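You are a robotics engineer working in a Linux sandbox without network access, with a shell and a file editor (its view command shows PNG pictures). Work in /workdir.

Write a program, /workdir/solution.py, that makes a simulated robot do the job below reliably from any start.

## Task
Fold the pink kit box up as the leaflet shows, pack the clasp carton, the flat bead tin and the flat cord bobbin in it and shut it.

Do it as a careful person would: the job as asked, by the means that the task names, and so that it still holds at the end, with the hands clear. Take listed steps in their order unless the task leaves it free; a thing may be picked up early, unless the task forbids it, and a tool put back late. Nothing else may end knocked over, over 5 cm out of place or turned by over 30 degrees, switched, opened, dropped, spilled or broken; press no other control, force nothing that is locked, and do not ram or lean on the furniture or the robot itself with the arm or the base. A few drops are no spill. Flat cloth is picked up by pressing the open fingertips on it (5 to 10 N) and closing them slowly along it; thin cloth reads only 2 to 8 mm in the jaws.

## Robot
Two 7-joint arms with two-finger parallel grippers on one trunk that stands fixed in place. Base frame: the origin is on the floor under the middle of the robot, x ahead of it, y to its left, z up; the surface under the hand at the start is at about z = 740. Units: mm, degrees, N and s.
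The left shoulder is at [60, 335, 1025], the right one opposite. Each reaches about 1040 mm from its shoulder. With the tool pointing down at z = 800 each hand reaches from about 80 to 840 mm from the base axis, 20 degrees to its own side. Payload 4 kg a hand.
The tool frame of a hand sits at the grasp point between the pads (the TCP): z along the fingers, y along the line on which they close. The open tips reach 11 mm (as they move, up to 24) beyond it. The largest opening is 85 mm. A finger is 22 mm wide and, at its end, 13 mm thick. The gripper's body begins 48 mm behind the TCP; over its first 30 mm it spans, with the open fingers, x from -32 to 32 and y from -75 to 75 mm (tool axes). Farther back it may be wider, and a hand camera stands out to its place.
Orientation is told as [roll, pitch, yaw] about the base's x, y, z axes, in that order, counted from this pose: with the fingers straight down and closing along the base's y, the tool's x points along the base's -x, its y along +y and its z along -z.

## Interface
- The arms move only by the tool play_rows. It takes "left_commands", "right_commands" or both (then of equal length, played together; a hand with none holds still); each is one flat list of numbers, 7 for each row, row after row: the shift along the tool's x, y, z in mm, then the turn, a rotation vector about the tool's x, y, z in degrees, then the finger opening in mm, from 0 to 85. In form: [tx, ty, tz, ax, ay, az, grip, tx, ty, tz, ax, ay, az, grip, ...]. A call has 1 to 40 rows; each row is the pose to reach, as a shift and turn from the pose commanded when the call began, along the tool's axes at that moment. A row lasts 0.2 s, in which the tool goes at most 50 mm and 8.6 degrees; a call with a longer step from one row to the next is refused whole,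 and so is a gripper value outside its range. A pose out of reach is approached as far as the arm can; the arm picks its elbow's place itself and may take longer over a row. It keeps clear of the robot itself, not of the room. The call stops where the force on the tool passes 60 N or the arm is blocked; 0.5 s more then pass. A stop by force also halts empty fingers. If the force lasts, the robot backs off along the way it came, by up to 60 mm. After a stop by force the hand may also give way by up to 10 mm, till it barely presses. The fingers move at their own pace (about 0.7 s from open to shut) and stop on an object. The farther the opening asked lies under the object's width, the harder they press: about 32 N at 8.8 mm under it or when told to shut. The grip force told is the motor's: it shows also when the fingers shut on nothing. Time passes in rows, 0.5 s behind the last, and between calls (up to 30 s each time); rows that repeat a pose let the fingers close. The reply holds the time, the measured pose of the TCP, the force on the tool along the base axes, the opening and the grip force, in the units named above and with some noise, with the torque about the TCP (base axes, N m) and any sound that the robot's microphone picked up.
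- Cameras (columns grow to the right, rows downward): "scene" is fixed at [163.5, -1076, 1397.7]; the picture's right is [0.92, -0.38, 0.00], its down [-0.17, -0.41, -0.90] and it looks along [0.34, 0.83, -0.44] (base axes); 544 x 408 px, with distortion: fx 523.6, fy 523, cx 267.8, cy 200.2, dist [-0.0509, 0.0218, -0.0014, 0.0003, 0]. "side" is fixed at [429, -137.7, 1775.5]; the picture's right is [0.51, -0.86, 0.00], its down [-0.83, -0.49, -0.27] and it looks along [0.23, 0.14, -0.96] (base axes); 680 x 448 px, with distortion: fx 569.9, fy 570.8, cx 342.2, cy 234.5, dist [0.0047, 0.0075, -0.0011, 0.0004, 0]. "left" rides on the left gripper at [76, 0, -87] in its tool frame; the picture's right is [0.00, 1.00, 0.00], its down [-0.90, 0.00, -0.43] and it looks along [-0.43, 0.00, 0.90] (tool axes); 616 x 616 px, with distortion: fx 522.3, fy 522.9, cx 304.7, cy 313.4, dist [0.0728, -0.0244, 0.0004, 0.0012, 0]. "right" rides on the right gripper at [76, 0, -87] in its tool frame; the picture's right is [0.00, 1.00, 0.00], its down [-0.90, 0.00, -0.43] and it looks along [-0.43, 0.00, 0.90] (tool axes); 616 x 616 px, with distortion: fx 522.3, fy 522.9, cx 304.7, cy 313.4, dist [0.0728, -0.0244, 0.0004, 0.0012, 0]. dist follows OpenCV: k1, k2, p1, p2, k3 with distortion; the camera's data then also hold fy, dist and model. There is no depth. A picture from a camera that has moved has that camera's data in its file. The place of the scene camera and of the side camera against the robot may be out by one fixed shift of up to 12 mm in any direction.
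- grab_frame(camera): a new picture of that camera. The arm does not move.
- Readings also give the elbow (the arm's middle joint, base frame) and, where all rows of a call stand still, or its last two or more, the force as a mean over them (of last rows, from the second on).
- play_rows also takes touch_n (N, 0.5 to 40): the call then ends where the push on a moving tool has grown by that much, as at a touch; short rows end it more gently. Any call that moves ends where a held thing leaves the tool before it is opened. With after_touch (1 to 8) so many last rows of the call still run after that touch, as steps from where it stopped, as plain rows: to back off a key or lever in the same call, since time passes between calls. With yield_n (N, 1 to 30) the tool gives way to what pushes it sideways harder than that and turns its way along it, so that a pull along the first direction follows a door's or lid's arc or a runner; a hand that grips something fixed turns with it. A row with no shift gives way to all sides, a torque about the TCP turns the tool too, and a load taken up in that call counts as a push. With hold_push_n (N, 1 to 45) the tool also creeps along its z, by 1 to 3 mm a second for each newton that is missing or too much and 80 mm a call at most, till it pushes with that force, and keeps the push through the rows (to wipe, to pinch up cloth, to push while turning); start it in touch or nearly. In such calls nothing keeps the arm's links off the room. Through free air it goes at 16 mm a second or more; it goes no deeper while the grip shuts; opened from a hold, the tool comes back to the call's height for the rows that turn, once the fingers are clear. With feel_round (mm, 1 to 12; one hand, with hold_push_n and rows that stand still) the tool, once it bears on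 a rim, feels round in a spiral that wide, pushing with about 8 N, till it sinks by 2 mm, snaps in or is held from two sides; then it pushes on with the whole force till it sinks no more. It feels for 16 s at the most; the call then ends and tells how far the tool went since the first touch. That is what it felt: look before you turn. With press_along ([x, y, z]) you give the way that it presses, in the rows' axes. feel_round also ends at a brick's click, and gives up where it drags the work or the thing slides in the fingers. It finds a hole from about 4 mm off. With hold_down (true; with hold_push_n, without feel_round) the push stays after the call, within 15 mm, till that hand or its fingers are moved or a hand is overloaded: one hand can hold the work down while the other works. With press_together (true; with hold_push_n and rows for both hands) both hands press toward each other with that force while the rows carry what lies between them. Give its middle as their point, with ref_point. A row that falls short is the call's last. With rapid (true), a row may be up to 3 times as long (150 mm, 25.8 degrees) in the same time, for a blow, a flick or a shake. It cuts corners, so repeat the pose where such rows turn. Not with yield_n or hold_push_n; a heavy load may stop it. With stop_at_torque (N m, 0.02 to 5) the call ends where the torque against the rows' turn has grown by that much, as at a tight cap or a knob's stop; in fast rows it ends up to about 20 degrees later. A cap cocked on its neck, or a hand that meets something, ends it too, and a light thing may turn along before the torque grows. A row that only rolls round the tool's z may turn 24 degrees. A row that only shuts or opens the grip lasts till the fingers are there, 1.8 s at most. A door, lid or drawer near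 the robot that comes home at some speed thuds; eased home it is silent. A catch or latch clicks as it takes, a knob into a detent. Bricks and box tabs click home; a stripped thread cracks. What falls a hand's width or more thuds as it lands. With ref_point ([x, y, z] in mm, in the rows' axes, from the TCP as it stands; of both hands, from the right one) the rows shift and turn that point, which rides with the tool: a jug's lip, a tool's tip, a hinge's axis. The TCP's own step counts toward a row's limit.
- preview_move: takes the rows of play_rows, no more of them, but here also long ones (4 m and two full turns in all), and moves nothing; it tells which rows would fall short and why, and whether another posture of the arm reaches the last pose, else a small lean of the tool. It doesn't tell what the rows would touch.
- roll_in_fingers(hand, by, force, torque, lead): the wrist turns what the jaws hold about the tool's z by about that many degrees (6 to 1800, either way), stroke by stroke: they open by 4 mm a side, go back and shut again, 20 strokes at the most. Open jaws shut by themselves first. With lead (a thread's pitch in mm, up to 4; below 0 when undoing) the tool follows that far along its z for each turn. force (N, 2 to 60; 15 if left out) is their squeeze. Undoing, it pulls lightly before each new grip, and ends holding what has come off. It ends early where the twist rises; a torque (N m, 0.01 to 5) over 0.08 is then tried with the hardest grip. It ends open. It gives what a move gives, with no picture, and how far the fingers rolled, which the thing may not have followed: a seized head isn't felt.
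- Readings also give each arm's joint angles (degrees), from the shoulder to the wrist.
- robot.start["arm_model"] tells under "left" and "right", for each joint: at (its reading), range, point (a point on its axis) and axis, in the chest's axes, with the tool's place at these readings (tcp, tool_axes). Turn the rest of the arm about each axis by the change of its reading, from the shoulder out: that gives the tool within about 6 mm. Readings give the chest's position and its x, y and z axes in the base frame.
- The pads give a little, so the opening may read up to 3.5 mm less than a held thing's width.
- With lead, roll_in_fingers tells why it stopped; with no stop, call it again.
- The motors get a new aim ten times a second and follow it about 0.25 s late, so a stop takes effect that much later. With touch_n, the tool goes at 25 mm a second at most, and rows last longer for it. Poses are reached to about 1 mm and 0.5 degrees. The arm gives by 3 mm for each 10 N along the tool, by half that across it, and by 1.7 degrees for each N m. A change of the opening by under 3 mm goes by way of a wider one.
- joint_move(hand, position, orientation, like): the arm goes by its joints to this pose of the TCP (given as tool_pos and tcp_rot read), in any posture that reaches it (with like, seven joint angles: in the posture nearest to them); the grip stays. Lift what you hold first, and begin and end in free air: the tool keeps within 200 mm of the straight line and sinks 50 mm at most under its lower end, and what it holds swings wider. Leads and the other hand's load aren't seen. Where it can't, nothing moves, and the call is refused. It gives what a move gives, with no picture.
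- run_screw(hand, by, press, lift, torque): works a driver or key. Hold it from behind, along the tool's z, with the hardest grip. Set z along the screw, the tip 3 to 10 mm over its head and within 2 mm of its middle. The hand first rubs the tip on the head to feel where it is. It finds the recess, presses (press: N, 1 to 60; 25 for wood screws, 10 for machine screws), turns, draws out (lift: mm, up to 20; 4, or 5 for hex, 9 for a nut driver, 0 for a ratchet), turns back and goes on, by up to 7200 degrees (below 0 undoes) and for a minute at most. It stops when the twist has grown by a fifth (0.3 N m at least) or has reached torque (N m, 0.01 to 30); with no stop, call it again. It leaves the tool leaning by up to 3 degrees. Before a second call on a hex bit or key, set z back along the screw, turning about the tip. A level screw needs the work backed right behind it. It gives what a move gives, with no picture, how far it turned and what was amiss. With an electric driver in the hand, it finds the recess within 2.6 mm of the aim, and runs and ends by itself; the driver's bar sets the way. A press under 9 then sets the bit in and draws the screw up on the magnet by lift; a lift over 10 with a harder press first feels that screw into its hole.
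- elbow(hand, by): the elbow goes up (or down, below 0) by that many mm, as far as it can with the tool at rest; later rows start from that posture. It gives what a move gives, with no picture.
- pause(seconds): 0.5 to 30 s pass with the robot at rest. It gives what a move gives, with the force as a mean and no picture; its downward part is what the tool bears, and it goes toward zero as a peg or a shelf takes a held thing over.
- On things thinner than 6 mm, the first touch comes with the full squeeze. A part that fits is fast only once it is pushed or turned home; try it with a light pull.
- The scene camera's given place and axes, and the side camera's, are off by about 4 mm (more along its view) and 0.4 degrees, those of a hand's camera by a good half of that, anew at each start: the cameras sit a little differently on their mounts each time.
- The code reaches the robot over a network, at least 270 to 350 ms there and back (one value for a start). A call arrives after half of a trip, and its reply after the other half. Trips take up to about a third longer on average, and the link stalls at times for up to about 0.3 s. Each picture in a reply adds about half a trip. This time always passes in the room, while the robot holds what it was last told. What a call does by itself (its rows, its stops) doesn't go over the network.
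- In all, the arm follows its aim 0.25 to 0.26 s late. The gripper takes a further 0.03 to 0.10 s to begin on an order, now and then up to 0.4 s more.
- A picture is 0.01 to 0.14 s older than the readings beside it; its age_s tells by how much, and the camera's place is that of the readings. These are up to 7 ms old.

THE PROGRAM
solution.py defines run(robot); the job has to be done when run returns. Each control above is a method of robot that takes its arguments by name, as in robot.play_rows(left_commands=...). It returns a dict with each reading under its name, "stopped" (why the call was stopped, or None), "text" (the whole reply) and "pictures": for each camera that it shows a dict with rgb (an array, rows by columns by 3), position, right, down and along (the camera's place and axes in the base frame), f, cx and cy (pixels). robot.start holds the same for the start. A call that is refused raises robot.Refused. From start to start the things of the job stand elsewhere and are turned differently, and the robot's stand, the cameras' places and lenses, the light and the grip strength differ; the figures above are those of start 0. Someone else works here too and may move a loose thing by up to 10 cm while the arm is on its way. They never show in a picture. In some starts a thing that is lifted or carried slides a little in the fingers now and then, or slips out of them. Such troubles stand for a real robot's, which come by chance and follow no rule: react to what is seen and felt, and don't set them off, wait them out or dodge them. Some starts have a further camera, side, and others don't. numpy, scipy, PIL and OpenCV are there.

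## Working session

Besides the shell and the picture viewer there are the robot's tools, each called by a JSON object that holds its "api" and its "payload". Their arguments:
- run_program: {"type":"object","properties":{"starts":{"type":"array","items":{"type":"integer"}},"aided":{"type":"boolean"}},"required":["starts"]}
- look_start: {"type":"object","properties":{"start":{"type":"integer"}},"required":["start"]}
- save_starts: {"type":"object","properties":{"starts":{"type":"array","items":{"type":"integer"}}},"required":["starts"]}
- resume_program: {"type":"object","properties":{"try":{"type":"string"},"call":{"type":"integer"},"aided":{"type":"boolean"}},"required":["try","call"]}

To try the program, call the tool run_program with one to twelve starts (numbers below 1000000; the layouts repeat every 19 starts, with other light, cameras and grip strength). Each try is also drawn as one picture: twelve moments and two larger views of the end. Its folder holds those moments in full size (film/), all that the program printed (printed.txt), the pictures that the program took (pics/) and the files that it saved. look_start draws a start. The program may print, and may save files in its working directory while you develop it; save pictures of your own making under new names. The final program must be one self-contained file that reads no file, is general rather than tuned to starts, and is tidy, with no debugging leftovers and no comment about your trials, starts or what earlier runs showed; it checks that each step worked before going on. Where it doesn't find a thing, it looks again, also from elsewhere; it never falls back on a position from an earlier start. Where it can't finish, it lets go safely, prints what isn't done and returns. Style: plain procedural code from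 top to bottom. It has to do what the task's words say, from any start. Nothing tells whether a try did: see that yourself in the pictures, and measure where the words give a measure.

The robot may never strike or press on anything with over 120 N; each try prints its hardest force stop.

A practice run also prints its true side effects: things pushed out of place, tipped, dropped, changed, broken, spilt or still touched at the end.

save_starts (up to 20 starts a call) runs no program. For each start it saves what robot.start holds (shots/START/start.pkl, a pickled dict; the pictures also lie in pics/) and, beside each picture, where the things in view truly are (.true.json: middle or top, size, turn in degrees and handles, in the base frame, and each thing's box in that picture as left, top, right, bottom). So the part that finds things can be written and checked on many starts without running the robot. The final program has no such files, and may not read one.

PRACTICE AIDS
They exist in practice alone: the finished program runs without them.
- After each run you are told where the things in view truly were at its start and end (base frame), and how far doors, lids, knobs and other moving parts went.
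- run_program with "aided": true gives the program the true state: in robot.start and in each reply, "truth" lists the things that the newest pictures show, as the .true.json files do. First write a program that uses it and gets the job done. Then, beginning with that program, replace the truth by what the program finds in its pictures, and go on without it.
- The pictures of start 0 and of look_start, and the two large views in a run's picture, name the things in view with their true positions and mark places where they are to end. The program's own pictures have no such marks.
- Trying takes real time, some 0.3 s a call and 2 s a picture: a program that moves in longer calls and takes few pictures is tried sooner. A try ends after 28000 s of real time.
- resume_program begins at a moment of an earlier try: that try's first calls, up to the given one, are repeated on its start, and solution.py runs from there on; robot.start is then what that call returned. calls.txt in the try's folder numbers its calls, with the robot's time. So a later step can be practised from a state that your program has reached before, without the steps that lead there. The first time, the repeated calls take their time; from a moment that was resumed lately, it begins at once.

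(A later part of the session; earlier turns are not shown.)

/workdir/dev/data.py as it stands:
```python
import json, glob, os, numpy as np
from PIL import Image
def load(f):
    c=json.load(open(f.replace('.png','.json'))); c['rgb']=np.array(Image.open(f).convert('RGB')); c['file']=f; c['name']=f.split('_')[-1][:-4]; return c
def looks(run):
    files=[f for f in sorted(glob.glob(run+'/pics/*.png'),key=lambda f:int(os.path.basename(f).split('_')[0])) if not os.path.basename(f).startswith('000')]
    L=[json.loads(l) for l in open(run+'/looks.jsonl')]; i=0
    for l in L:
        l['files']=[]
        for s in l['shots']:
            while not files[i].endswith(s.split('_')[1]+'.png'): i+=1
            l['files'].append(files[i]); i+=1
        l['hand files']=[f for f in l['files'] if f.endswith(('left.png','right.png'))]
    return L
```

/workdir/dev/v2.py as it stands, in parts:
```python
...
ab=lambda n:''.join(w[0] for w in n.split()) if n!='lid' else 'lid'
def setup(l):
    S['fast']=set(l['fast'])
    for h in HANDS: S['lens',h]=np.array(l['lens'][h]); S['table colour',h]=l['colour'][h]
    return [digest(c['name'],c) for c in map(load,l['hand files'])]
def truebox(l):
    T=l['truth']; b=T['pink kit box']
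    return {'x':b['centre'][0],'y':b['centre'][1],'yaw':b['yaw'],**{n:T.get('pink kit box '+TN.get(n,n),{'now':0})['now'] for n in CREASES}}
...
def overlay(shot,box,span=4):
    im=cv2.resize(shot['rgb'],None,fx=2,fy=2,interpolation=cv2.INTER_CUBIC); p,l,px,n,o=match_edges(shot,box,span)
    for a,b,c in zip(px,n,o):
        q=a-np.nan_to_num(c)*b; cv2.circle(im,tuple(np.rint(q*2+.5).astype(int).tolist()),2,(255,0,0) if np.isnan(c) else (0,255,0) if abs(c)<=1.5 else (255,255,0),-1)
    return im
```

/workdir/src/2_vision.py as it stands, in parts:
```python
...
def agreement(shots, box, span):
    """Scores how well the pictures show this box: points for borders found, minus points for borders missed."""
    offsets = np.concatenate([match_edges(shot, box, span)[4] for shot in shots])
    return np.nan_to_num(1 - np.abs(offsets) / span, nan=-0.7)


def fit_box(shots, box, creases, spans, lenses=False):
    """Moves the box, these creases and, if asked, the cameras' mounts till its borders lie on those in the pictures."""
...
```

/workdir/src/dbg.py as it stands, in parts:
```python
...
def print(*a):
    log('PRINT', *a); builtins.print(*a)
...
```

```bash
cd /workdir && for s in 46 49; do echo "== $s"; awk '/F held/{p=1} /F 45/{exit} p' runs/048_start$s/log.txt | grep -E "F held|tip|push|lift1" | sed 's/ #[0-9]* t[0-9]*//; s/ t0$//' | cut -c1-120 | head -32; done; for s in 39 42 43 44 48 50 51 54; do echo "== $s"; awk '/F held/{p=1} /F 45/{exit} p' runs/048_start$s/log.txt | grep -E "push|lift1" | tail -2| sed 's/ #[0-9]* t[0-9]*//; s/ t0$//' | cut -c1-100; done
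```

```text
== 46
  F held | l [  42.6 -141.2    3.1] F[0 1 0] | r [13.2 38.8  2.3] F[ 1  2 28] g85.6 |  box [-1  1  1] -0
    tip | l [  41.8 -138.7   -1.3] F[0 0 0] |  box [-1  1  1] -0
    push 4.6 | l [  42.1 -137.    -0.6] F[ -1 -14   3] |  box [-1  1  1] -0
  lift1 | l [  43.3 -113.3   39.9] F[0 0 0] |  box [-1  2  2] -0
    tip | l [  42.6 -139.2   -2.3] F[0 0 0] |  box [-1  2  2] -0
    push 7.0 | l [  42.3 -137.2   -0.9] F[  1 -15  -1] |  box [-1  2  2] -0
  lift1 | l [  42.3 -112.4   39.5] F[ 1 -1  0] |  box [-2  2  1] -1
    tip | l [  43.3 -137.7   -1.7] F[ 0  0 -1] |  box [-2  2  1] -1
    push 5.1 | l [  42.6 -137.1   -1.3] F[  1 -12   1] |  box [-2  2  1] -1
  lift1 | l [  42.2 -113.    41. ] F[0 0 0] |  box [-2  2  1] -1
  F held | l [  40.2 -141.8    5.1] F[0 0 0] | r [10.4 40.1  2.2] F[ 0  3 29] g85.6 |  box [0 1 1] -1
    tip | l [  42.1 -138.7   -1.3] F[ 0  0 -1] |  box [0 1 1] -1
    push 4.0 | l [  42.  -138.4   -1.5] F[  0 -14   3] |  box [0 1 2] -1
  lift1 | l [  42.5 -114.6   42.4] F[-1  1 -1] |  box [0 1 2] -1
    tip | l [  43.8 -138.8   -0.7] F[-1  0  0] |  box [0 1 2] -1
    push 4.8 | l [  43.1 -138.3   -0.9] F[  1 -14   4] |  box [0 1 2] -1
  lift1 | l [  43.3 -113.5   41.1] F[0 0 0] |  box [-1  2  2] -1
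    tip | l [  43.1 -138.9   -3.1] F[0 0 0] |  box [-1  2  2] -1
    push 3.5 | l [  43.4 -138.5   -2. ] F[ -2 -12  -4] |  box [-1  2  2] -1
  lift1 | l [  41.8 -113.5   42. ] F[0 0 0] |  box [-1  2  2] -1
  F held | l [  40.7 -143.4    5.5] F[0 0 0] | r [11.7 37.5  2.2] F[ 2  5 28] g85.5 |  box [-1  1  1] -0
    tip | l [  42.4 -139.6   -1. ] F[ 0 -1  0] |  box [-1  1  1] -0
    push 3.2 | l [  42.3 -139.    -0.7] F[ -1 -14   4] |  box [-1  1  1] -0
  lift1 | l [  43.1 -114.    43.6] F[-1  1  0] |  box [-1  1  1] -0
    tip | l [  42.5 -138.9   -0.1] F[ 0 -2  2] |  box [-1  1  1] -0
    push 9.1 | l [  42.7 -132.9    0.1] F[  0 -16   8] |  box [-1  1  1] -0
  lift1 | l [  44.7 -118.7   39.8] F[  2 -13   6] | fw=35 box [-2  2  1] -1
== 49
  F held | l [  44.3 -141.1    5.6] F[0 0 0] | r [12.2 38.8  2.3] F[ 1  3 28] g85.4 |  box [1 1 1] -0
    tip | l [  43.1 -138.4   -0.3] F[ 0 -1  0] |  box [1 1 1] -0
    push 3.8 | l [  42.7 -132.3    0. ] F[ 1 -4  4] |  box [1 2 2] -0
  lift1 | l [  42.1 -113.6   42.3] F[0 0 1] |  box [1 2 1] -0
    tip | l [  42.2 -138.9   -1.7] F[ 0 -1  1] |  box [1 2 1] -0
    push 5.1 | l [  41.9 -138.3   -0.4] F[  0 -15   1] |  box [1 2 1] -0
  lift1 | l [  41.  -113.4   39.6] F[ 0  0 -1] |  box [0 3 1] -1
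    tip | l [  42.4 -138.8   -1.6] F[-1  0  1] |  box [0 3 1] -1
    push 3.3 | l [  42.8 -138.5   -1.2] F[  0 -12   4] |  box [0 3 1] -1
  lift1 | l [  42.4 -114.7   41.8] F[0 0 1] |  box [0 3 1] -1
  F held | l [  42.9 -142.1    7.3] F[0 0 0] | r [13.2 40.5  2.2] F[ 0  3 28] g85.7 |  box [1 1 1] -0
    tip | l [  41.7 -138.5    0.1] F[ 0  0 -1] |  box [1 1 1] -0
    push 8.5 | l [  41.6 -132.9   -0.1] F[  2 -14   9] |  box [1 1 1] -0
  lift1 | l [  43.4 -119.    39.3] F[  2 -13   5] | fw=35 box [1 2 1] -0
== 39
    push 5.8 | l [  42.2 -136.9   -0.5] F[ -1 -13   3] |  box [-1 -1  2] -0
  lift1 | l [  43.6 -120.    40.1] F[  1 -10   3] | fw=34 box [-2  1  1] -1
== 42
    push 6.7 | l [  42.5 -134.1    0. ] F[  0 -11   6] |  box [0 0 1] 0
  lift1 | l [  44.5 -119.9   40.4] F[  2 -11   3] | fw=36 box [0 1 1] -1
== 43
    push 5.9 | l [  42.  -134.9   -0.1] F[  0 -12   3] |  box [1 1 1] 1
  lift1 | l [  43.1 -118.9   40.9] F[  1 -11   3] | fw=34 box [0 2 1] -0
== 44
    push 7.8 | l [  42.5 -133.5    0.1] F[ -1 -13   6] |  box [0 0 1] -0
  lift1 | l [  44.4 -119.4   39.2] F[  3 -11   4] | fw=36 box [-1  2  1] -0
== 48
    push 7.0 | l [  42.3 -133.5   -0. ] F[  2 -11   4] |  box [-1  0  1] 0
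  lift1 | l [  44.1 -120.2   39.2] F[  4 -14   5] | fw=35 box [-1  1  1] -1
== 50
    push 6.7 | l [  42.2 -135.5   -1.1] F[  0 -12   2] |  box [0 0 2] 1
  lift1 | l [  43.9 -120.1   39.7] F[  2 -10   2] | fw=34 box [0 2 2] -0
== 51
    push 5.4 | l [  42.1 -136.8   -0.4] F[ -1 -12   3] |  box [-1  0  1] -1
  lift1 | l [  43.5 -119.8   40.8] F[  1 -11   3] | fw=34 box [-2  1  1] -1
== 54
    push 6.9 | l [  42.8 -133.6    0.1] F[  0 -12   8] |  box [1 0 1] 0
  lift1 | l [  44.5 -119.5   40.7] F[  4 -12   5] | fw=36 box [1 1 1] 0
```

```bash
cd /workdir && grep -H "^frame" runs/048*/log.txt runs/047*/log.txt | sed 's/runs.//; s/.log.txt:frame//' ; cat dev/v2.py; cat /tmp/t4.py 2>/dev/null | head -30
```

```text
048_start39 348.0 837.0 [470.  20. 740.]
048_start42 303.0 774.0 [464.  20. 740.]
048_start43 354.0 837.0 [470.  20. 740.]
048_start44 354.0 822.0 [470.  20. 740.]
048_start46 351.0 831.0 [470.  20. 740.]
048_start48 348.0 825.0 [470.  20. 740.]
048_start49 348.0 819.0 [470.  20. 740.]
048_start50 354.0 831.0 [470.  20. 740.]
048_start51 351.0 828.0 [470.  20. 740.]
048_start54 351.0 837.0 [470.  20. 740.]
047_start39 348.0 837.0 [470.  20. 740.]
047_start40 252.0 738.0 [428.  20. 740.]
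047_start41 297.0 783.0 [470.  20. 740.]
047_start45 450.0 927.0 [511.  20. 740.]
047_start47 450.0 915.0 [511.  20. 740.]
047_start50 354.0 831.0 [470.  20. 740.]
047_start52 351.0 816.0 [470.  20. 740.]
047_start55 303.0 762.0 [452.  20. 740.]
047_start56 300.0 777.0 [467.  20. 740.]
import sys,time; sys.path.insert(0,'/workdir/dev')
from data import *
exec(''.join(open(f'/workdir/src/{n}.py').read() for n in ('1_motion','2_vision')))
np.set_printoptions(precision=1,suppress=True,linewidth=220)
draw_blank()
TN={'front':'front wall','back':'back wall','tuck':'tuck flap','left wing':'left lid wing','right wing':'right lid wing'}
ab=lambda n:''.join(w[0] for w in n.split()) if n!='lid' else 'lid'
def setup(l):
    S['fast']=set(l['fast'])
    for h in HANDS: S['lens',h]=np.array(l['lens'][h]); S['table colour',h]=l['colour'][h]
    return [digest(c['name'],c) for c in map(load,l['hand files'])]
def truebox(l):
    T=l['truth']; b=T['pink kit box']
    return {'x':b['centre'][0],'y':b['centre'][1],'yaw':b['yaw'],**{n:T.get('pink kit box '+TN.get(n,n),{'now':0})['now'] for n in CREASES}}
def err(b,t,touched=()):
    if not b: return 'NONE'
    return '%s n%d s%.2f '%(np.array([b['x']-t['x'],b['y']-t['y'],(b['yaw']-t['yaw']+180)%360-180]),len(S['score']),S['score'].mean())+' '.join(f"{ab(n)}={b[n]:.0f}/{t[n]:.0f}" for n in CREASES if (n in touched or abs(b[n]-t[n])>5) and 'top' not in n and 'inner' not in n and not ('ear' in n and t[n]<0))
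def overlay(shot,box,span=4):
    im=cv2.resize(shot['rgb'],None,fx=2,fy=2,interpolation=cv2.INTER_CUBIC); p,l,px,n,o=match_edges(shot,box,span)
    for a,b,c in zip(px,n,o):
        q=a-np.nan_to_num(c)*b; cv2.circle(im,tuple(np.rint(q*2+.5).astype(int).tolist()),2,(255,0,0) if np.isnan(c) else (0,255,0) if abs(c)<=1.5 else (255,255,0),-1)
    return im
exec(open('/workdir/dev/v2.py').read())
for run in ('runs/045_start0','runs/045_start18'):
    L=[l for l in looks(run) if l['tag']=='look' and l['touched'] not in (['blank'],['calib'],[])]
    for l in L[:13]:
        sh=setup(l)[-4:]; t=truebox(l)
        print('/'.join(map(ab,l['touched'])).ljust(8),*[err(judge_box(s,l['before'],l['touched']),t,l['touched']).ljust(62) for s in (sh[:2],sh[2:])],sep='|')
        if l['touched']==['tuck']: Image.fromarray(np.hstack([overlay(s,l['box']) for s in (sh[0],sh[2])])).resize((1600,800)).save('pics/m.png')
```

```bash
cd /workdir && cat > /tmp/t6.py <<'E'
exec(open('/workdir/dev/v2.py').read())
L=[l for l in looks('runs/048_start43') if l['tag']=='look' and l['touched'] not in (['blank'],['calib'])]
l=L[2]; sh=setup(l); t=truebox(l); print({ab(k):round(v) for k,v in t.items()}); print({ab(k):round(v) for k,v in l['box'].items()})
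for b in (t,l['box']): a=agreement(sh,b,4); print(len(a),a.sum(),a.mean())
Image.fromarray(np.vstack([np.hstack([overlay(s,b) for s in (sh[0],sh[2])]) for b in (t,l['box'])])).resize((1500,1500)).save('pics/m.png')
E
python3 /tmp/t6.py
```

```text
{'x': 476, 'y': -88, 'f': 79, 'b': 86, 'lid': 8, 't': 1, 'lfe': -12, 'lbe': -10, 'low': 0, 'lwt': 1, 'liw': 0, 'lw': 4, 'rfe': -12, 'rbe': -10, 'row': 0, 'rwt': -1, 'riw': 1, 'rw': 0}
{'x': 475, 'y': -89, 'f': 92, 'b': 85, 'lid': 7, 't': 4, 'lfe': -1, 'lbe': -9, 'low': 0, 'lwt': 2, 'liw': -2, 'lw': 6, 'rfe': -10, 'rbe': -9, 'row': 0, 'rwt': 1, 'riw': -2, 'rw': 1}
591 328.9 0.5565143824027072
565 309.125 0.5471238938053097
```

View /workdir/pics/m.png

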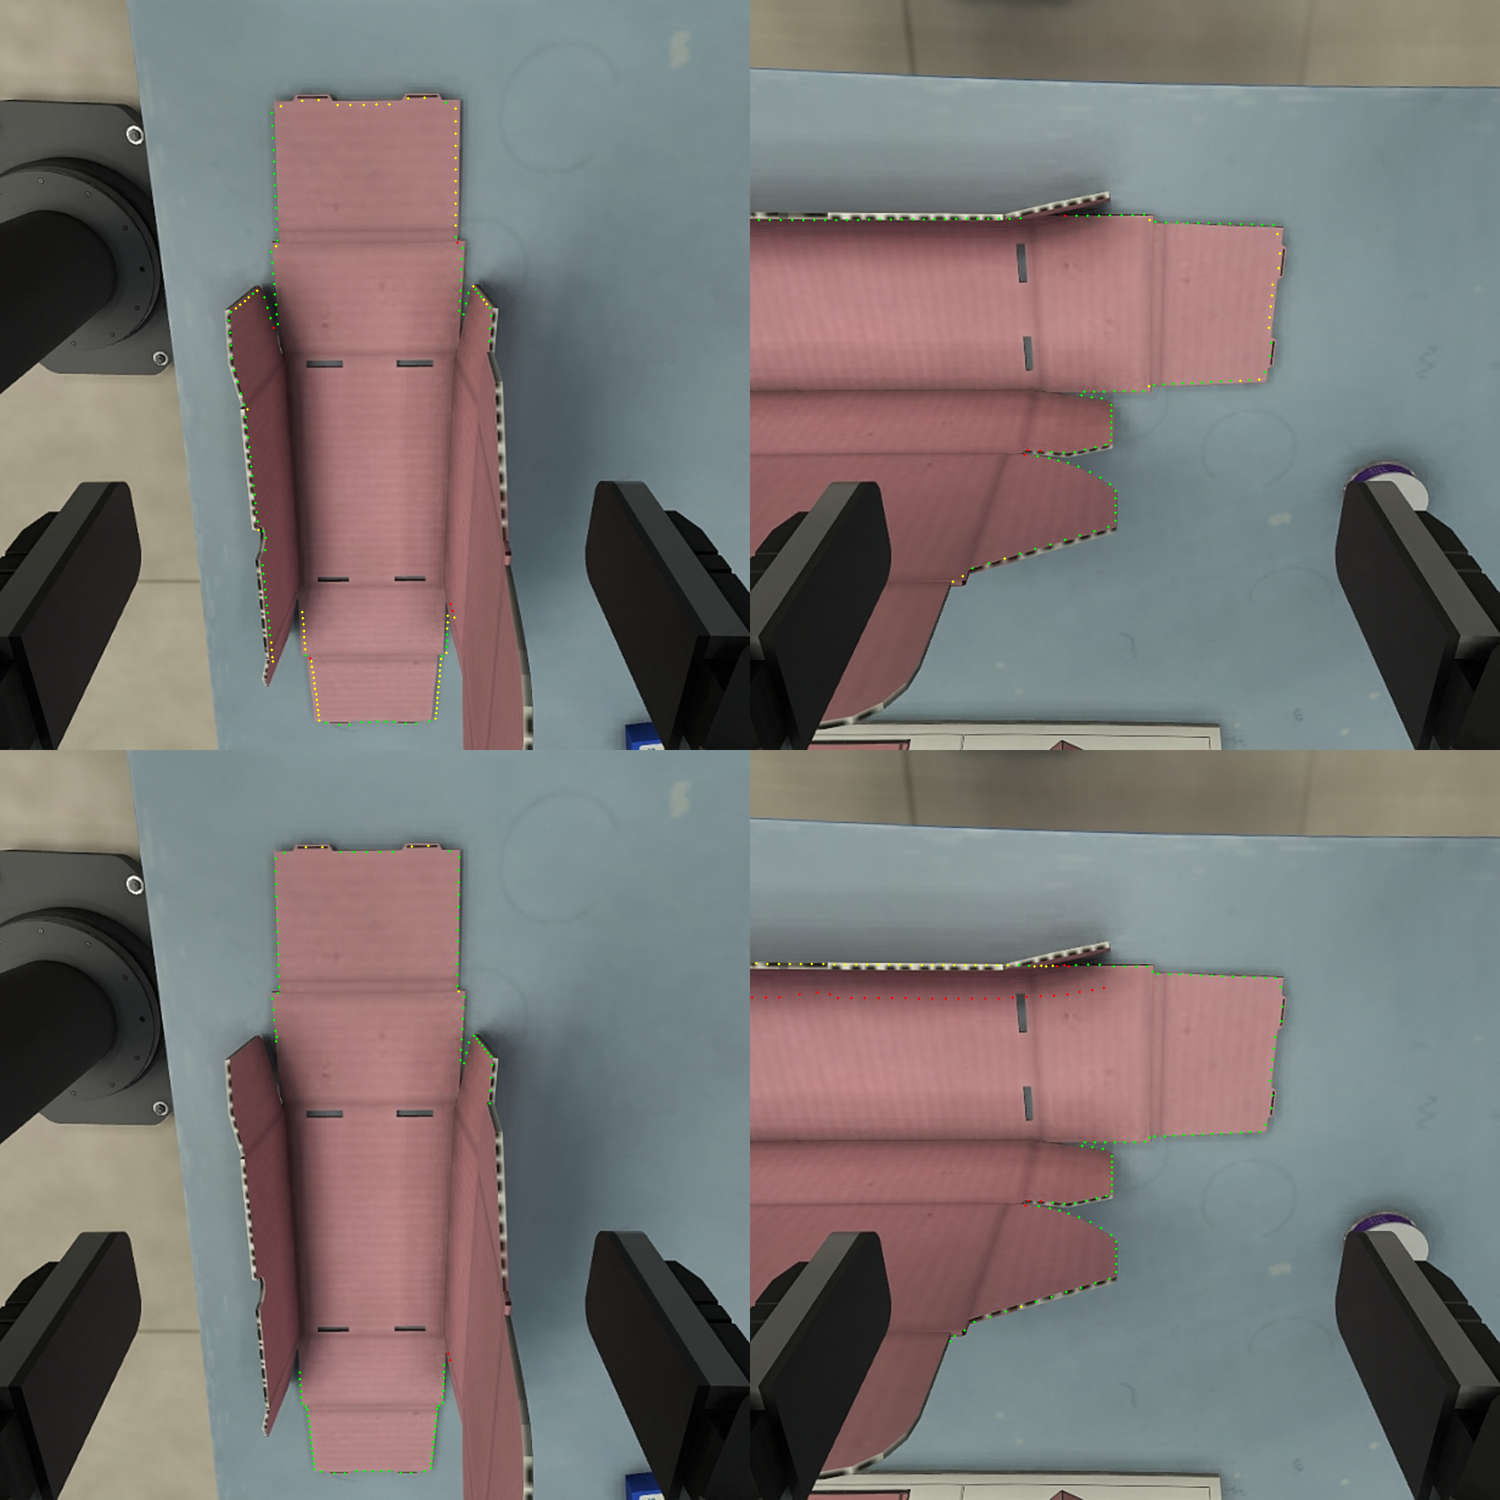

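```bash
cd /workdir && cat > /tmp/t6.py <<'E'
exec(open('/workdir/dev/v2.py').read())
for run in ('runs/048_start43','runs/048_start51'):
    L=[l for l in looks(run) if l['tag']=='look' and l['touched'] not in (['blank'],['calib'])]
    l=L[0]; sh=setup(l); t=truebox(l); print({ab(k):round(v) for k,v in t.items() if abs(v)>1})
    b=fit_box(sh,l['before'],[],(12,6)); print(b['x']-t['x'],b['y']-t['y'])
    for a in range(70,115,5): print(a,[(len(x),round(x.sum())) for x in (agreement([s],{**b,'front':a},6) for s in sh)], round(agreement(sh,{**b,'front':a},6).sum()))
    print([(a,round(agreement(sh,{**b,'front':a},6).sum())) for a in np.arange(78,92,1.)])
E
python3 /tmp/t6.py
```

```text
{'x': 476, 'y': -89, 'f': 84, 'lfe': -12, 'rfe': -12}
-0.882646023829011 0.9316978292855396
70 [(209, 112), (206, 99), (132, 80), (135, 82)] 373
75 [(208, 114), (205, 99), (105, 94), (109, 100)] 406
80 [(205, 137), (202, 122), (138, 120), (140, 126)] 506
85 [(201, 158), (198, 150), (105, 94), (106, 97)] 500
90 [(178, 125), (175, 114), (172, 106), (175, 107)] 452
95 [(149, 138), (146, 127), (197, 127), (201, 130)] 522
100 [(196, 123), (193, 111), (197, 127), (201, 130)] 492
105 [(142, 131), (139, 121), (197, 127), (202, 130)] 510
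110 [(225, 111), (221, 98), (198, 127), (202, 130)] 466
[(np.float64(78.0), 456), (np.float64(79.0), 478), (np.float64(80.0), 506), (np.float64(81.0), 516), (np.float64(82.0), 486), (np.float64(83.0), 495), (np.float64(84.0), 503), (np.float64(85.0), 500), (np.float64(86.0), 481), (np.float64(87.0), 468), (np.float64(88.0), 436), (np.float64(89.0), 440), (np.float64(90.0), 452), (np.float64(91.0), 484)]
{'x': 477, 'y': -90, 'f': 84, 'lfe': -13, 'rfe': -13}
0.19080337222283106 -0.9740562293598352
70 [(211, 100), (210, 110), (133, 79), (134, 78)] 368
75 [(210, 100), (209, 112), (107, 96), (106, 93)] 401
80 [(207, 126), (207, 133), (138, 120), (139, 122)] 501
85 [(203, 150), (204, 157), (105, 94), (106, 93)] 494
90 [(180, 117), (187, 119), (173, 107), (174, 105)] 448
95 [(151, 130), (149, 136), (198, 127), (200, 127)] 521
100 [(187, 110), (197, 120), (199, 127), (200, 128)] 484
105 [(144, 123), (143, 131), (199, 127), (200, 128)] 509
110 [(231, 97), (219, 110), (199, 127), (201, 127)] 462
[(np.float64(78.0), 447), (np.float64(79.0), 471), (np.float64(80.0), 501), (np.float64(81.0), 514), (np.float64(82.0), 481), (np.float64(83.0), 492), (np.float64(84.0), 499), (np.float64(85.0), 494), (np.float64(86.0), 479), (np.float64(87.0), 462), (np.float64(88.0), 432), (np.float64(89.0), 435), (np.float64(90.0), 448), (np.float64(91.0), 480)]
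```

```bash
cd /workdir && for s in 39 42 43 44 46 48 49 50 51 54; do echo "== $s"; grep -E "^  (rim|lid 46|lid 63|lid shut|risen|press top|press) |^LOOK lid" runs/048_start$s/log.txt | sed 's/ #[0-9]* t[0-9]*//; s/ t0$//; s/  */ /g; s/ [lr][iwfb][wte]=[0-9]*//g' | awk '/risen|press top/{sub(/\|.*box/,"box"); printf "%s;", $0; next} /lid 46|lid shut/{sub(/\|.*\|/,""); printf "%s;", $0; next} {print}' | cut -c1-200; done
```

```text
== 39
 risen box [-1 1 1] 0; press top box [-1 1 1] 0; rim | r [95.6 -0.9 68.9] F[ 2 -2 22] g73.6 | lid=4 llw=92 rlw=92 tf=52 box [ 0 -1 1] -0
 lid 46  lid=47 tf=102 box [-1 -1 1] -0; lid 63 | l [ -1.9 -18. 86.7] F[-1 1 2] g58.9 | r [93.8 -0.5 69.3] F[ 1 -3 28] g73.9 | fw=85 lid=67 tf=98 box [-1 4 1] -0
 lid shut  lid=91 rlw=90 tf=88 box [-1 4 1] -0;LOOK lid n725 s0.71 [478. 21. -90.] err [ 0.3 -0.4 0.5] b=91/85 lid=86/91 
 rim | r [95.1 0.4 69.4] F[ 3 -2 24] g73.9 | bw=91 box [0 0 1] -1
 press | l [ -0.4 -35.6 67.8] F[ 2 -3 10] | box [0 0 1] -1
LOOK lid n690 s0.73 [478. 21. -90.] err [ 0.5 -0.2 0.6] b=91/91 lid=86/91 
 rim | r [96.4 -0.8 68.5] F[ 2 -2 22] g74.3 | box [-1 -1 1] 0
 press | l [ 0.8 -36.9 67.6] F[ 4 -3 13] | box [-1 -1 1] 0
LOOK lid n820 s0.62 [478. 22. -89.] err [ 0.9 -0.7 -0.2] b=90/91 lid=92/92 
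== 42
 risen box [2 1 1] 0; press top box [2 1 1] 0; rim | r [92.8 -0.7 70. ] F[ 1 -2 23] g76.0 | llw=90 rlw=91 tf=52 box [-1 0 1] 0
 lid 46  lid=40 tf=106 box [-1 0 1] 0; lid 63 | l [ -0.3 -19.5 88.5] F[ 0 -2 4] g60.7 | r [92.7 -0.6 69.9] F[ 0 -1 23] g76.0 | lid=57 tf=108 box [-1 0 1] 0
 lid shut  lid=91 tf=88 box [-1 -2 1] 1;LOOK lid n728 s0.72 [464. 21. -87.] err [ 0.4 0.6 -0.3] b=91/91 lid=86/91 
== 43
 risen box [1 1 1] -0; press top box [1 1 1] -0; rim | r [96.1 -0.8 69.5] F[ 2 -2 22] g73.9 | lid=4 llw=93 rlw=93 tf=51 box [1 1 1] -0
 lid 46  lid=52 tf=96 box [0 1 1] -0; lid 63 | l [ -0.3 -18.6 87.2] F[-1 -1 3] g58.8 | r [95.8 -0.5 69.2] F[ 3 -1 23] g73.4 | lid=68 box [0 1 1] -0
 lid shut  lid=97 rlw=92 tf=82 box [0 1 1] -0;LOOK lid n732 s0.71 [475. 25. -89.] err [-0.5 0.8 0.1] b=85/85 lid=91/96 
== 44
 risen box [0 1 1] 0; press top box [-1 1 1] 0; rim | r [95.9 0.2 69.1] F[ 3 -1 23] g74.6 | llw=94 rlw=91 tf=52 box [-1 0 1] -0
 lid 46  lid=50 tf=98 box [-1 0 1] -0; lid 63 | l [ -0.5 -20.4 87.9] F[ 1 -2 4] g59.5 | r [95.6 0.2 69.1] F[ 3 -1 22] g74.6 | lid=67 box [-1 0 1] -0
 lid shut  lid=95 tf=85 box [-1 0 1] -0;LOOK lid n764 s0.69 [476. 23. -91.] err [0.5 0. 0.4] b=88/88 lid=90/95 
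== 46
 risen box [0 4 1] -0; press top box [1 4 1] -0; rim | r [95.4 0.1 69.3] F[ 3 -1 23] g73.6 | llw=92 rlw=92 tf=52 box [-1 0 1] -0
 lid 46  lid=49 box [-1 0 1] -0; lid 63 | l [ -0.7 -19.9 88. ] F[-1 -3 5] g59.2 | r [95.1 0.3 69.2] F[ 2 -1 23] g73.6 | lid=66 box [-1 0 1] -0
 lid shut  lid=94 tf=86 box [-1 0 1] -0;LOOK lid n747 s0.70 [476. 22. -91.] err [-0.2 -0.9 0.2] b=88/89 lid=88/94 
== 48
 risen box [0 4 1] 0; press top box [0 4 1] 0; rim | r [95.7 -0.7 69.1] F[ 3 -2 23] g75.4 | lid=-1 llw=92 rlw=93 tf=52 box [-1 0 1] 0
 lid 46  lid=50 tf=98 box [-1 0 1] 0; lid 63 | l [ -1. -18.3 88.1] F[ 1 -1 3] g59.9 | r [95.4 -0.7 68.8] F[ 3 -2 22] g74.6 | lid=65 tf=102 box [-1 0 1] 0
 lid shut  lid=92 tf=87 box [-1 -2 1] 0;LOOK lid n725 s0.72 [473. 21. -87.] err [ 0.4 -1.2 -0. ] b=90/90 lid=87/92 
== 49
 risen box [0 3 1] 0; press top box [1 3 1] 0; rim | r [94.7 0.6 69.9] F[ 1 -1 23] g75.6 | llw=92 rlw=92 tf=51 box [0 0 1] 1
 lid 46  lid=40 tf=105 box [0 1 1] 1; lid 63 | l [ -0.3 -19.6 88.5] F[-1 -2 4] g59.9 | r [94.7 0.7 69.7] F[ 2 -1 23] g75.6 | lid=57 tf=107 box [0 1 1] 1
 lid shut  lid=91 rlw=91 tf=88 box [ 0 -3 1] 1;LOOK lid n704 s0.75 [476. 20. -90.] err [-0.2 1.1 -0.7] b=91/91 lid=86/91 
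== 50
 risen box [-1 2 1] 0; press top box [-1 2 1] 0; rim | r [97. -2.4 68.6] F[ 2 -1 21] g77.9 | lid=4 llw=90 rlw=91 tf=51 box [1 0 1] -0
 lid 46  lid=51 tf=96 box [0 0 1] -0; lid 63 | l [ 0.6 -19.8 87.3] F[ 0 -2 3] g60.5 | r [96.7 -2.3 68.5] F[ 3 -1 22] g77.9 | lid=68 box [0 0 1] -0
 lid shut  lid=96 tf=83 box [ 1 -2 1] 1;LOOK lid n741 s0.72 [471. 21. -90.] err [ 0.4 0. -0.7] b=86/87 lid=90/96 
== 51
 risen box [1 0 1] -0; press top box [1 0 1] -0; rim | r [95. -1.1 69.1] F[ 2 -1 23] g74.1 | llw=92 rlw=91 tf=52 box [-1 0 1] -1
 lid 46  lid=46 box [-1 0 1] -1; lid 63 | l [ -0.7 -19.5 88.1] F[-1 -2 4] g59.2 | r [94.9 -1.3 69. ] F[ 2 0 22] g74.1 | lid=64 tf=103 box [-1 0 1] -1
 lid shut  fw=84 lid=92 tf=87 box [-2 0 1] -1;LOOK lid n717 s0.72 [477. 20. -90.] err [ 0.5 -1.2 0.7] b=90/90 lid=87/92 
== 54
 risen box [0 2 1] -0; press top box [0 2 1] -0; rim | r [97.7 -3.1 68.6] F[ 3 -2 23] g74.7 | lid=6 llw=90 rlw=92 tf=51 box [1 1 1] 1
 lid 46  lid=53 tf=96 box [0 1 1] 1; lid 63 | l [ -0.5 -19.7 87.5] F[ 0 -2 4] g59.5 | r [97.4 -3. 68.5] F[ 3 -1 24] g74.7 | lid=68 box [0 1 1] 1
 lid shut  lid=95 tf=84 box [ 0 -1 1] 1;LOOK lid n745 s0.71 [477. 25. -90.] err [-0.1 0.9 -0.4] b=87/85 lid=90/95 
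```

```bash
cd /workdir && for s in 42 50 48; do echo "== $s"; grep -E "^  (R 160|pinch|lock) " runs/048_start$s/log.txt | sed 's/ #[0-9]* t[0-9]*//; s/ t0$//; s/  */ /g' | cut -c1-150; done; grep -hE "^  (in box|set|shoved)" runs/048_start{48,42}/log.txt | sed 's/ #[0-9]* t[0-9]*//; s/ t0$//; s/  */ /g' | cut -c1-70 | tail -12
```

```text
== 42
 R 160 | l [82.4 -4.9 29. ] F[-1 0 0] g26.8 | r [83.1 -5.8 28.2] F[-2 1 1] g29.5 | liw=61 lwt=95 rfe=89 riw=63 rwt=95 box [0 1 1] 0
 pinch 19 | l [88.2 -5. 28.8] F[-2 0 4] g20.4 | liw=77 lwt=88 rbe=89 riw=66 box [-2 1 1] 0
 lock 19 | l [88.2 -5. 28.8] F[-2 0 4] g20.4 | box [-2 1 1] 0
 pinch 17 | l [88.1 -5.4 27.6] F[-3 0 2] g17.3 | liw=90 lwt=80 box [-1 1 1] 0
 lock 17 | l [88.1 -5.4 27.6] F[-3 0 2] g17.3 | box [-1 1 1] 0
 pinch 13 | l [89. -5.3 27.3] F[-1 0 3] g9.4 | liw=110 lwt=71 riw=63 box [1 1 1] 0
 lock 5 | l [89.2 -4.4 15.9] F[-1 1 8] g9.7 | liw=98 lwt=82 box [1 1 1] 0
 pinch 18 | r [89.5 -4.8 27.6] F[-1 1 4] g21.0 | riw=76 rwt=89 box [5 1 1] 0
 lock 18 | r [89.5 -4.8 27.6] F[-1 1 4] g21.0 | box [5 1 1] 0
 pinch 20 | r [90.2 -4.8 26.4] F[ 0 -1 4] g18.6 | riw=86 rwt=82 box [5 2 1] 0
 lock 20 | r [90.2 -4.8 26.4] F[ 0 -1 4] g18.6 | box [5 2 1] 0
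 pinch 13 | r [90.5 -4.8 26.3] F[0 1 3] g17.1 | riw=93 rwt=78 box [4 2 1] 0
 lock 13 | r [90.5 -4.8 26.3] F[0 1 3] g17.1 | box [4 2 1] 0
 pinch 11 | r [90.8 -5.2 26.1] F[-2 -1 4] g9.2 | riw=109 rwt=71 box [1 2 2] 0
 lock 11 | r [89.4 -4. 19.6] F[ 0 -2 13] g9.2 | riw=99 rwt=82 box [0 3 2] 0
== 50
 R 160 | l [83.9 -4.5 29.6] F[-1 -1 1] g26.7 | r [83.2 -4.5 28.5] F[-3 1 1] g26.4 | liw=64 lwt=94 rfe=89 riw=65 rwt=94 box [0 1 1] 0
 pinch 16 | l [88.8 -3.6 28.9] F[-3 -1 3] g20.4 | lbe=89 liw=77 lwt=89 rbe=89 riw=68 box [-3 1 1] 0
 lock 16 | l [88.8 -3.6 28.9] F[-3 -1 3] g20.4 | box [-3 1 1] 0
 pinch 18 | l [89.8 -4.9 28.4] F[-2 -2 5] g14.7 | liw=101 lwt=73 riw=67 box [-1 1 1] 0
 lock 18 | l [89.8 -4.9 28.4] F[-2 -2 5] g14.7 | box [-1 1 1] 0
 pinch 12 | l [90.3 -5.6 27.4] F[-2 1 2] g9.7 | liw=110 lwt=70 riw=65 row=89 box [0 0 2] 0
 lock 5 | l [90.4 -5.2 14.8] F[-2 0 6] g9.7 | liw=99 lwt=81 box [0 0 1] 0
 pinch 17 | r [89. -4.1 28.1] F[-2 0 4] g19.9 | riw=81 rwt=86 box [4 1 1] 0
 lock 17 | r [89. -4.1 28.1] F[-2 0 4] g19.9 | box [4 1 1] 0
 pinch 14 | r [90.3 -4.4 27.6] F[1 1 2] g18.0 | riw=88 rwt=80 box [4 1 1] 0
 lock 14 | r [90.3 -4.4 27.6] F[1 1 2] g18.0 | box [4 1 1] 0
 pinch 15 | r [89.4 -5. 27.9] F[ 0 -1 4] g14.8 | riw=100 rwt=73 box [2 1 1] 0
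 lock 15 | r [89.4 -5. 27.9] F[ 0 -1 4] g14.8 | box [2 1 1] 0
 pinch 12 | r [89. -4.5 26.8] F[0 1 3] g9.3 | riw=110 rwt=70 box [-1 2 1] 0
 lock 4 | r [90. -4.3 13.4] F[1 0 2] g9.2 | riw=98 rwt=82 box [-1 2 1] 0
== 48
 R 160 | l [81.9 -5.1 29.7] F[-1 1 2] g26.2 | r [82.1 -6. 28.4] F[-1 -1 0] g27.0 | liw=64 lwt=93 riw=64 row=89 rwt=93 box [0 2 1] -1
 pinch 21 | l [88.5 -4.9 29.1] F[-3 0 6] g17.3 | liw=90 lwt=79 riw=67 box [-2 2 1] 0
 lock 21 | l [88.5 -4.9 29.1] F[-3 0 6] g17.3 | box [-2 2 1] 0
 pinch 11 | l [90.3 -5. 27. ] F[-1 0 4] g9.2 | liw=109 lwt=71 riw=64 box [0 2 1] -1
 lock 11 | l [89.9 -4.5 20.3] F[ 0 0 15] g9.5 | liw=99 lwt=81 box [0 2 1] -1
 pinch 26 | r [88.1 -4.7 28.3] F[-1 0 5] g18.3 | riw=85 rwt=82 box [2 3 1] 0
 lock 26 | r [88.1 -4.7 28.3] F[-1 0 5] g18.3 | box [2 3 1] 0
 pinch 10 | r [90.8 -6.1 26.9] F[0 1 4] g9.3 | riw=109 rwt=71 box [1 3 1] 0
 lock 7 | r [90.1 -5.8 10.5] F[0 1 0] g9.3 | riw=98 rwt=82 box [0 5 3] 0 t1
 in box | l [13.1 23.1 10.2] F[0 1 0] g49.2 | box [ 0 -1 1] -0
 set | l [13.8 23.1 5.6] F[ 0 -1 1] g49.2 | box [ 0 -1 1] -0
 set | r [331.4 131. 3. ] F[1 0 0] g37.6 | box [-33 -13 1] 8
 set | r [388.1 49.6 4.8] F[-1 -1 0] g50.0 | box [-33 -13 1] 8
 set | l [328.7 130.3 5.2] F[ 0 0 -1] g49.0 | box [-33 -13 1] 8
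 in box | r [ -1. -27.2 11.4] F[-1 1 0] g55.2 | box [1 0 1] 0
 set | r [ -0.6 -27.6 4.8] F[ 0 -1 2] g55.2 | box [1 0 1] 0
 in box | r [18.1 22.8 11.1] F[-1 0 0] g50.2 | box [ 0 -2 1] -0
 set | r [16.8 24.2 7.7] F[0 0 0] g50.2 | box [ 0 -2 1] -0
 shoved | r [20.7 23.1 7.6] F[0 1 0] | box [ 1 -2 1] -0
 in box | l [17.3 23.5 11.7] F[0 0 0] g49.0 | box [0 0 1] 0
 set | l [16.6 24.4 8.6] F[0 0 0] g49.0 | box [0 0 1] 0
```

```bash
cd /workdir && grep -c click runs/048*/log.txt | tr '\n' ' '; cat > /tmp/t6.py <<'E'
exec(open('/workdir/dev/v2.py').read())
for run in ('runs/048_start42','runs/048_start43'):
    L=[l for l in looks(run) if l['tag']=='look' and l['touched']==['lid']]
    l=L[0]; sh=setup(l); t=truebox(l); b=l['box']; print({ab(k):round(v) for k,v in b.items()})
    for a in range(80,99,2): print(a,[(len(x),round(x.sum())) for x in (agreement([s],{**b,'lid':a,'tuck':179-a+90-b['back']},4) for s in sh[::2])], round(agreement(sh,{**b,'lid':a,'tuck':179-a+90-b['back']},4).sum()))
    if '42' in run: Image.fromarray(np.vstack([np.hstack([overlay(s,x)[150:950,150:1100] for s in (sh[0],sh[4])]) for x in ({**b,'lid':91,'tuck':88},b)])).resize((1520,1280)).save('pics/m.png')
E
python3 /tmp/t6.py
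```

```text
runs/048_start39/log.txt:2 runs/048_start42/log.txt:2 runs/048_start43/log.txt:2 runs/048_start44/log.txt:2 runs/048_start46/log.txt:2 runs/048_start48/log.txt:2 runs/048_start49/log.txt:2 runs/048_start50/log.txt:2 runs/048_start51/log.txt:2 runs/048_start54/log.txt:2 {'x': 464, 'y': -87, 'f': 85, 'b': 91, 'lid': 86, 't': 89, 'lfe': 90, 'lbe': 90, 'low': 90, 'lwt': 87, 'liw': 93, 'lw': 90, 'rfe': 90, 'rbe': 90, 'row': 90, 'rwt': 87, 'riw': 93, 'rw': 91}
80 [(185, 100), (148, 102), (48, 26)] 439
82 [(184, 106), (148, 106), (48, 26)] 461
84 [(161, 110), (146, 106), (47, 27)] 483
86 [(152, 113), (147, 105), (47, 28)] 491
88 [(172, 117), (150, 103), (47, 29)] 486
90 [(169, 117), (150, 102), (46, 30)] 505
92 [(169, 117), (148, 103), (46, 31)] 507
94 [(169, 116), (149, 102), (45, 31)] 509
96 [(169, 116), (149, 102), (45, 32)] 508
98 [(169, 116), (149, 102), (69, 45)] 534
{'x': 475, 'y': -89, 'f': 84, 'b': 85, 'lid': 91, 't': 92, 'lfe': 90, 'lbe': 90, 'low': 90, 'lwt': 87, 'liw': 93, 'lw': 94, 'rfe': 90, 'rbe': 90, 'row': 90, 'rwt': 87, 'riw': 93, 'rw': 93}
80 [(174, 72), (162, 93), (46, 15)] 360
82 [(171, 76), (160, 98), (44, 17)] 382
84 [(167, 82), (159, 106), (40, 19)] 412
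86 [(164, 89), (156, 110), (39, 20)] 441
88 [(159, 98), (153, 112), (39, 20)] 465
90 [(153, 109), (182, 130), (38, 21)] 521
92 [(151, 112), (181, 130), (38, 21)] 523
94 [(175, 123), (183, 129), (38, 21)] 544
96 [(174, 124), (183, 129), (38, 21)] 548
98 [(174, 124), (182, 131), (38, 22)] 551
```

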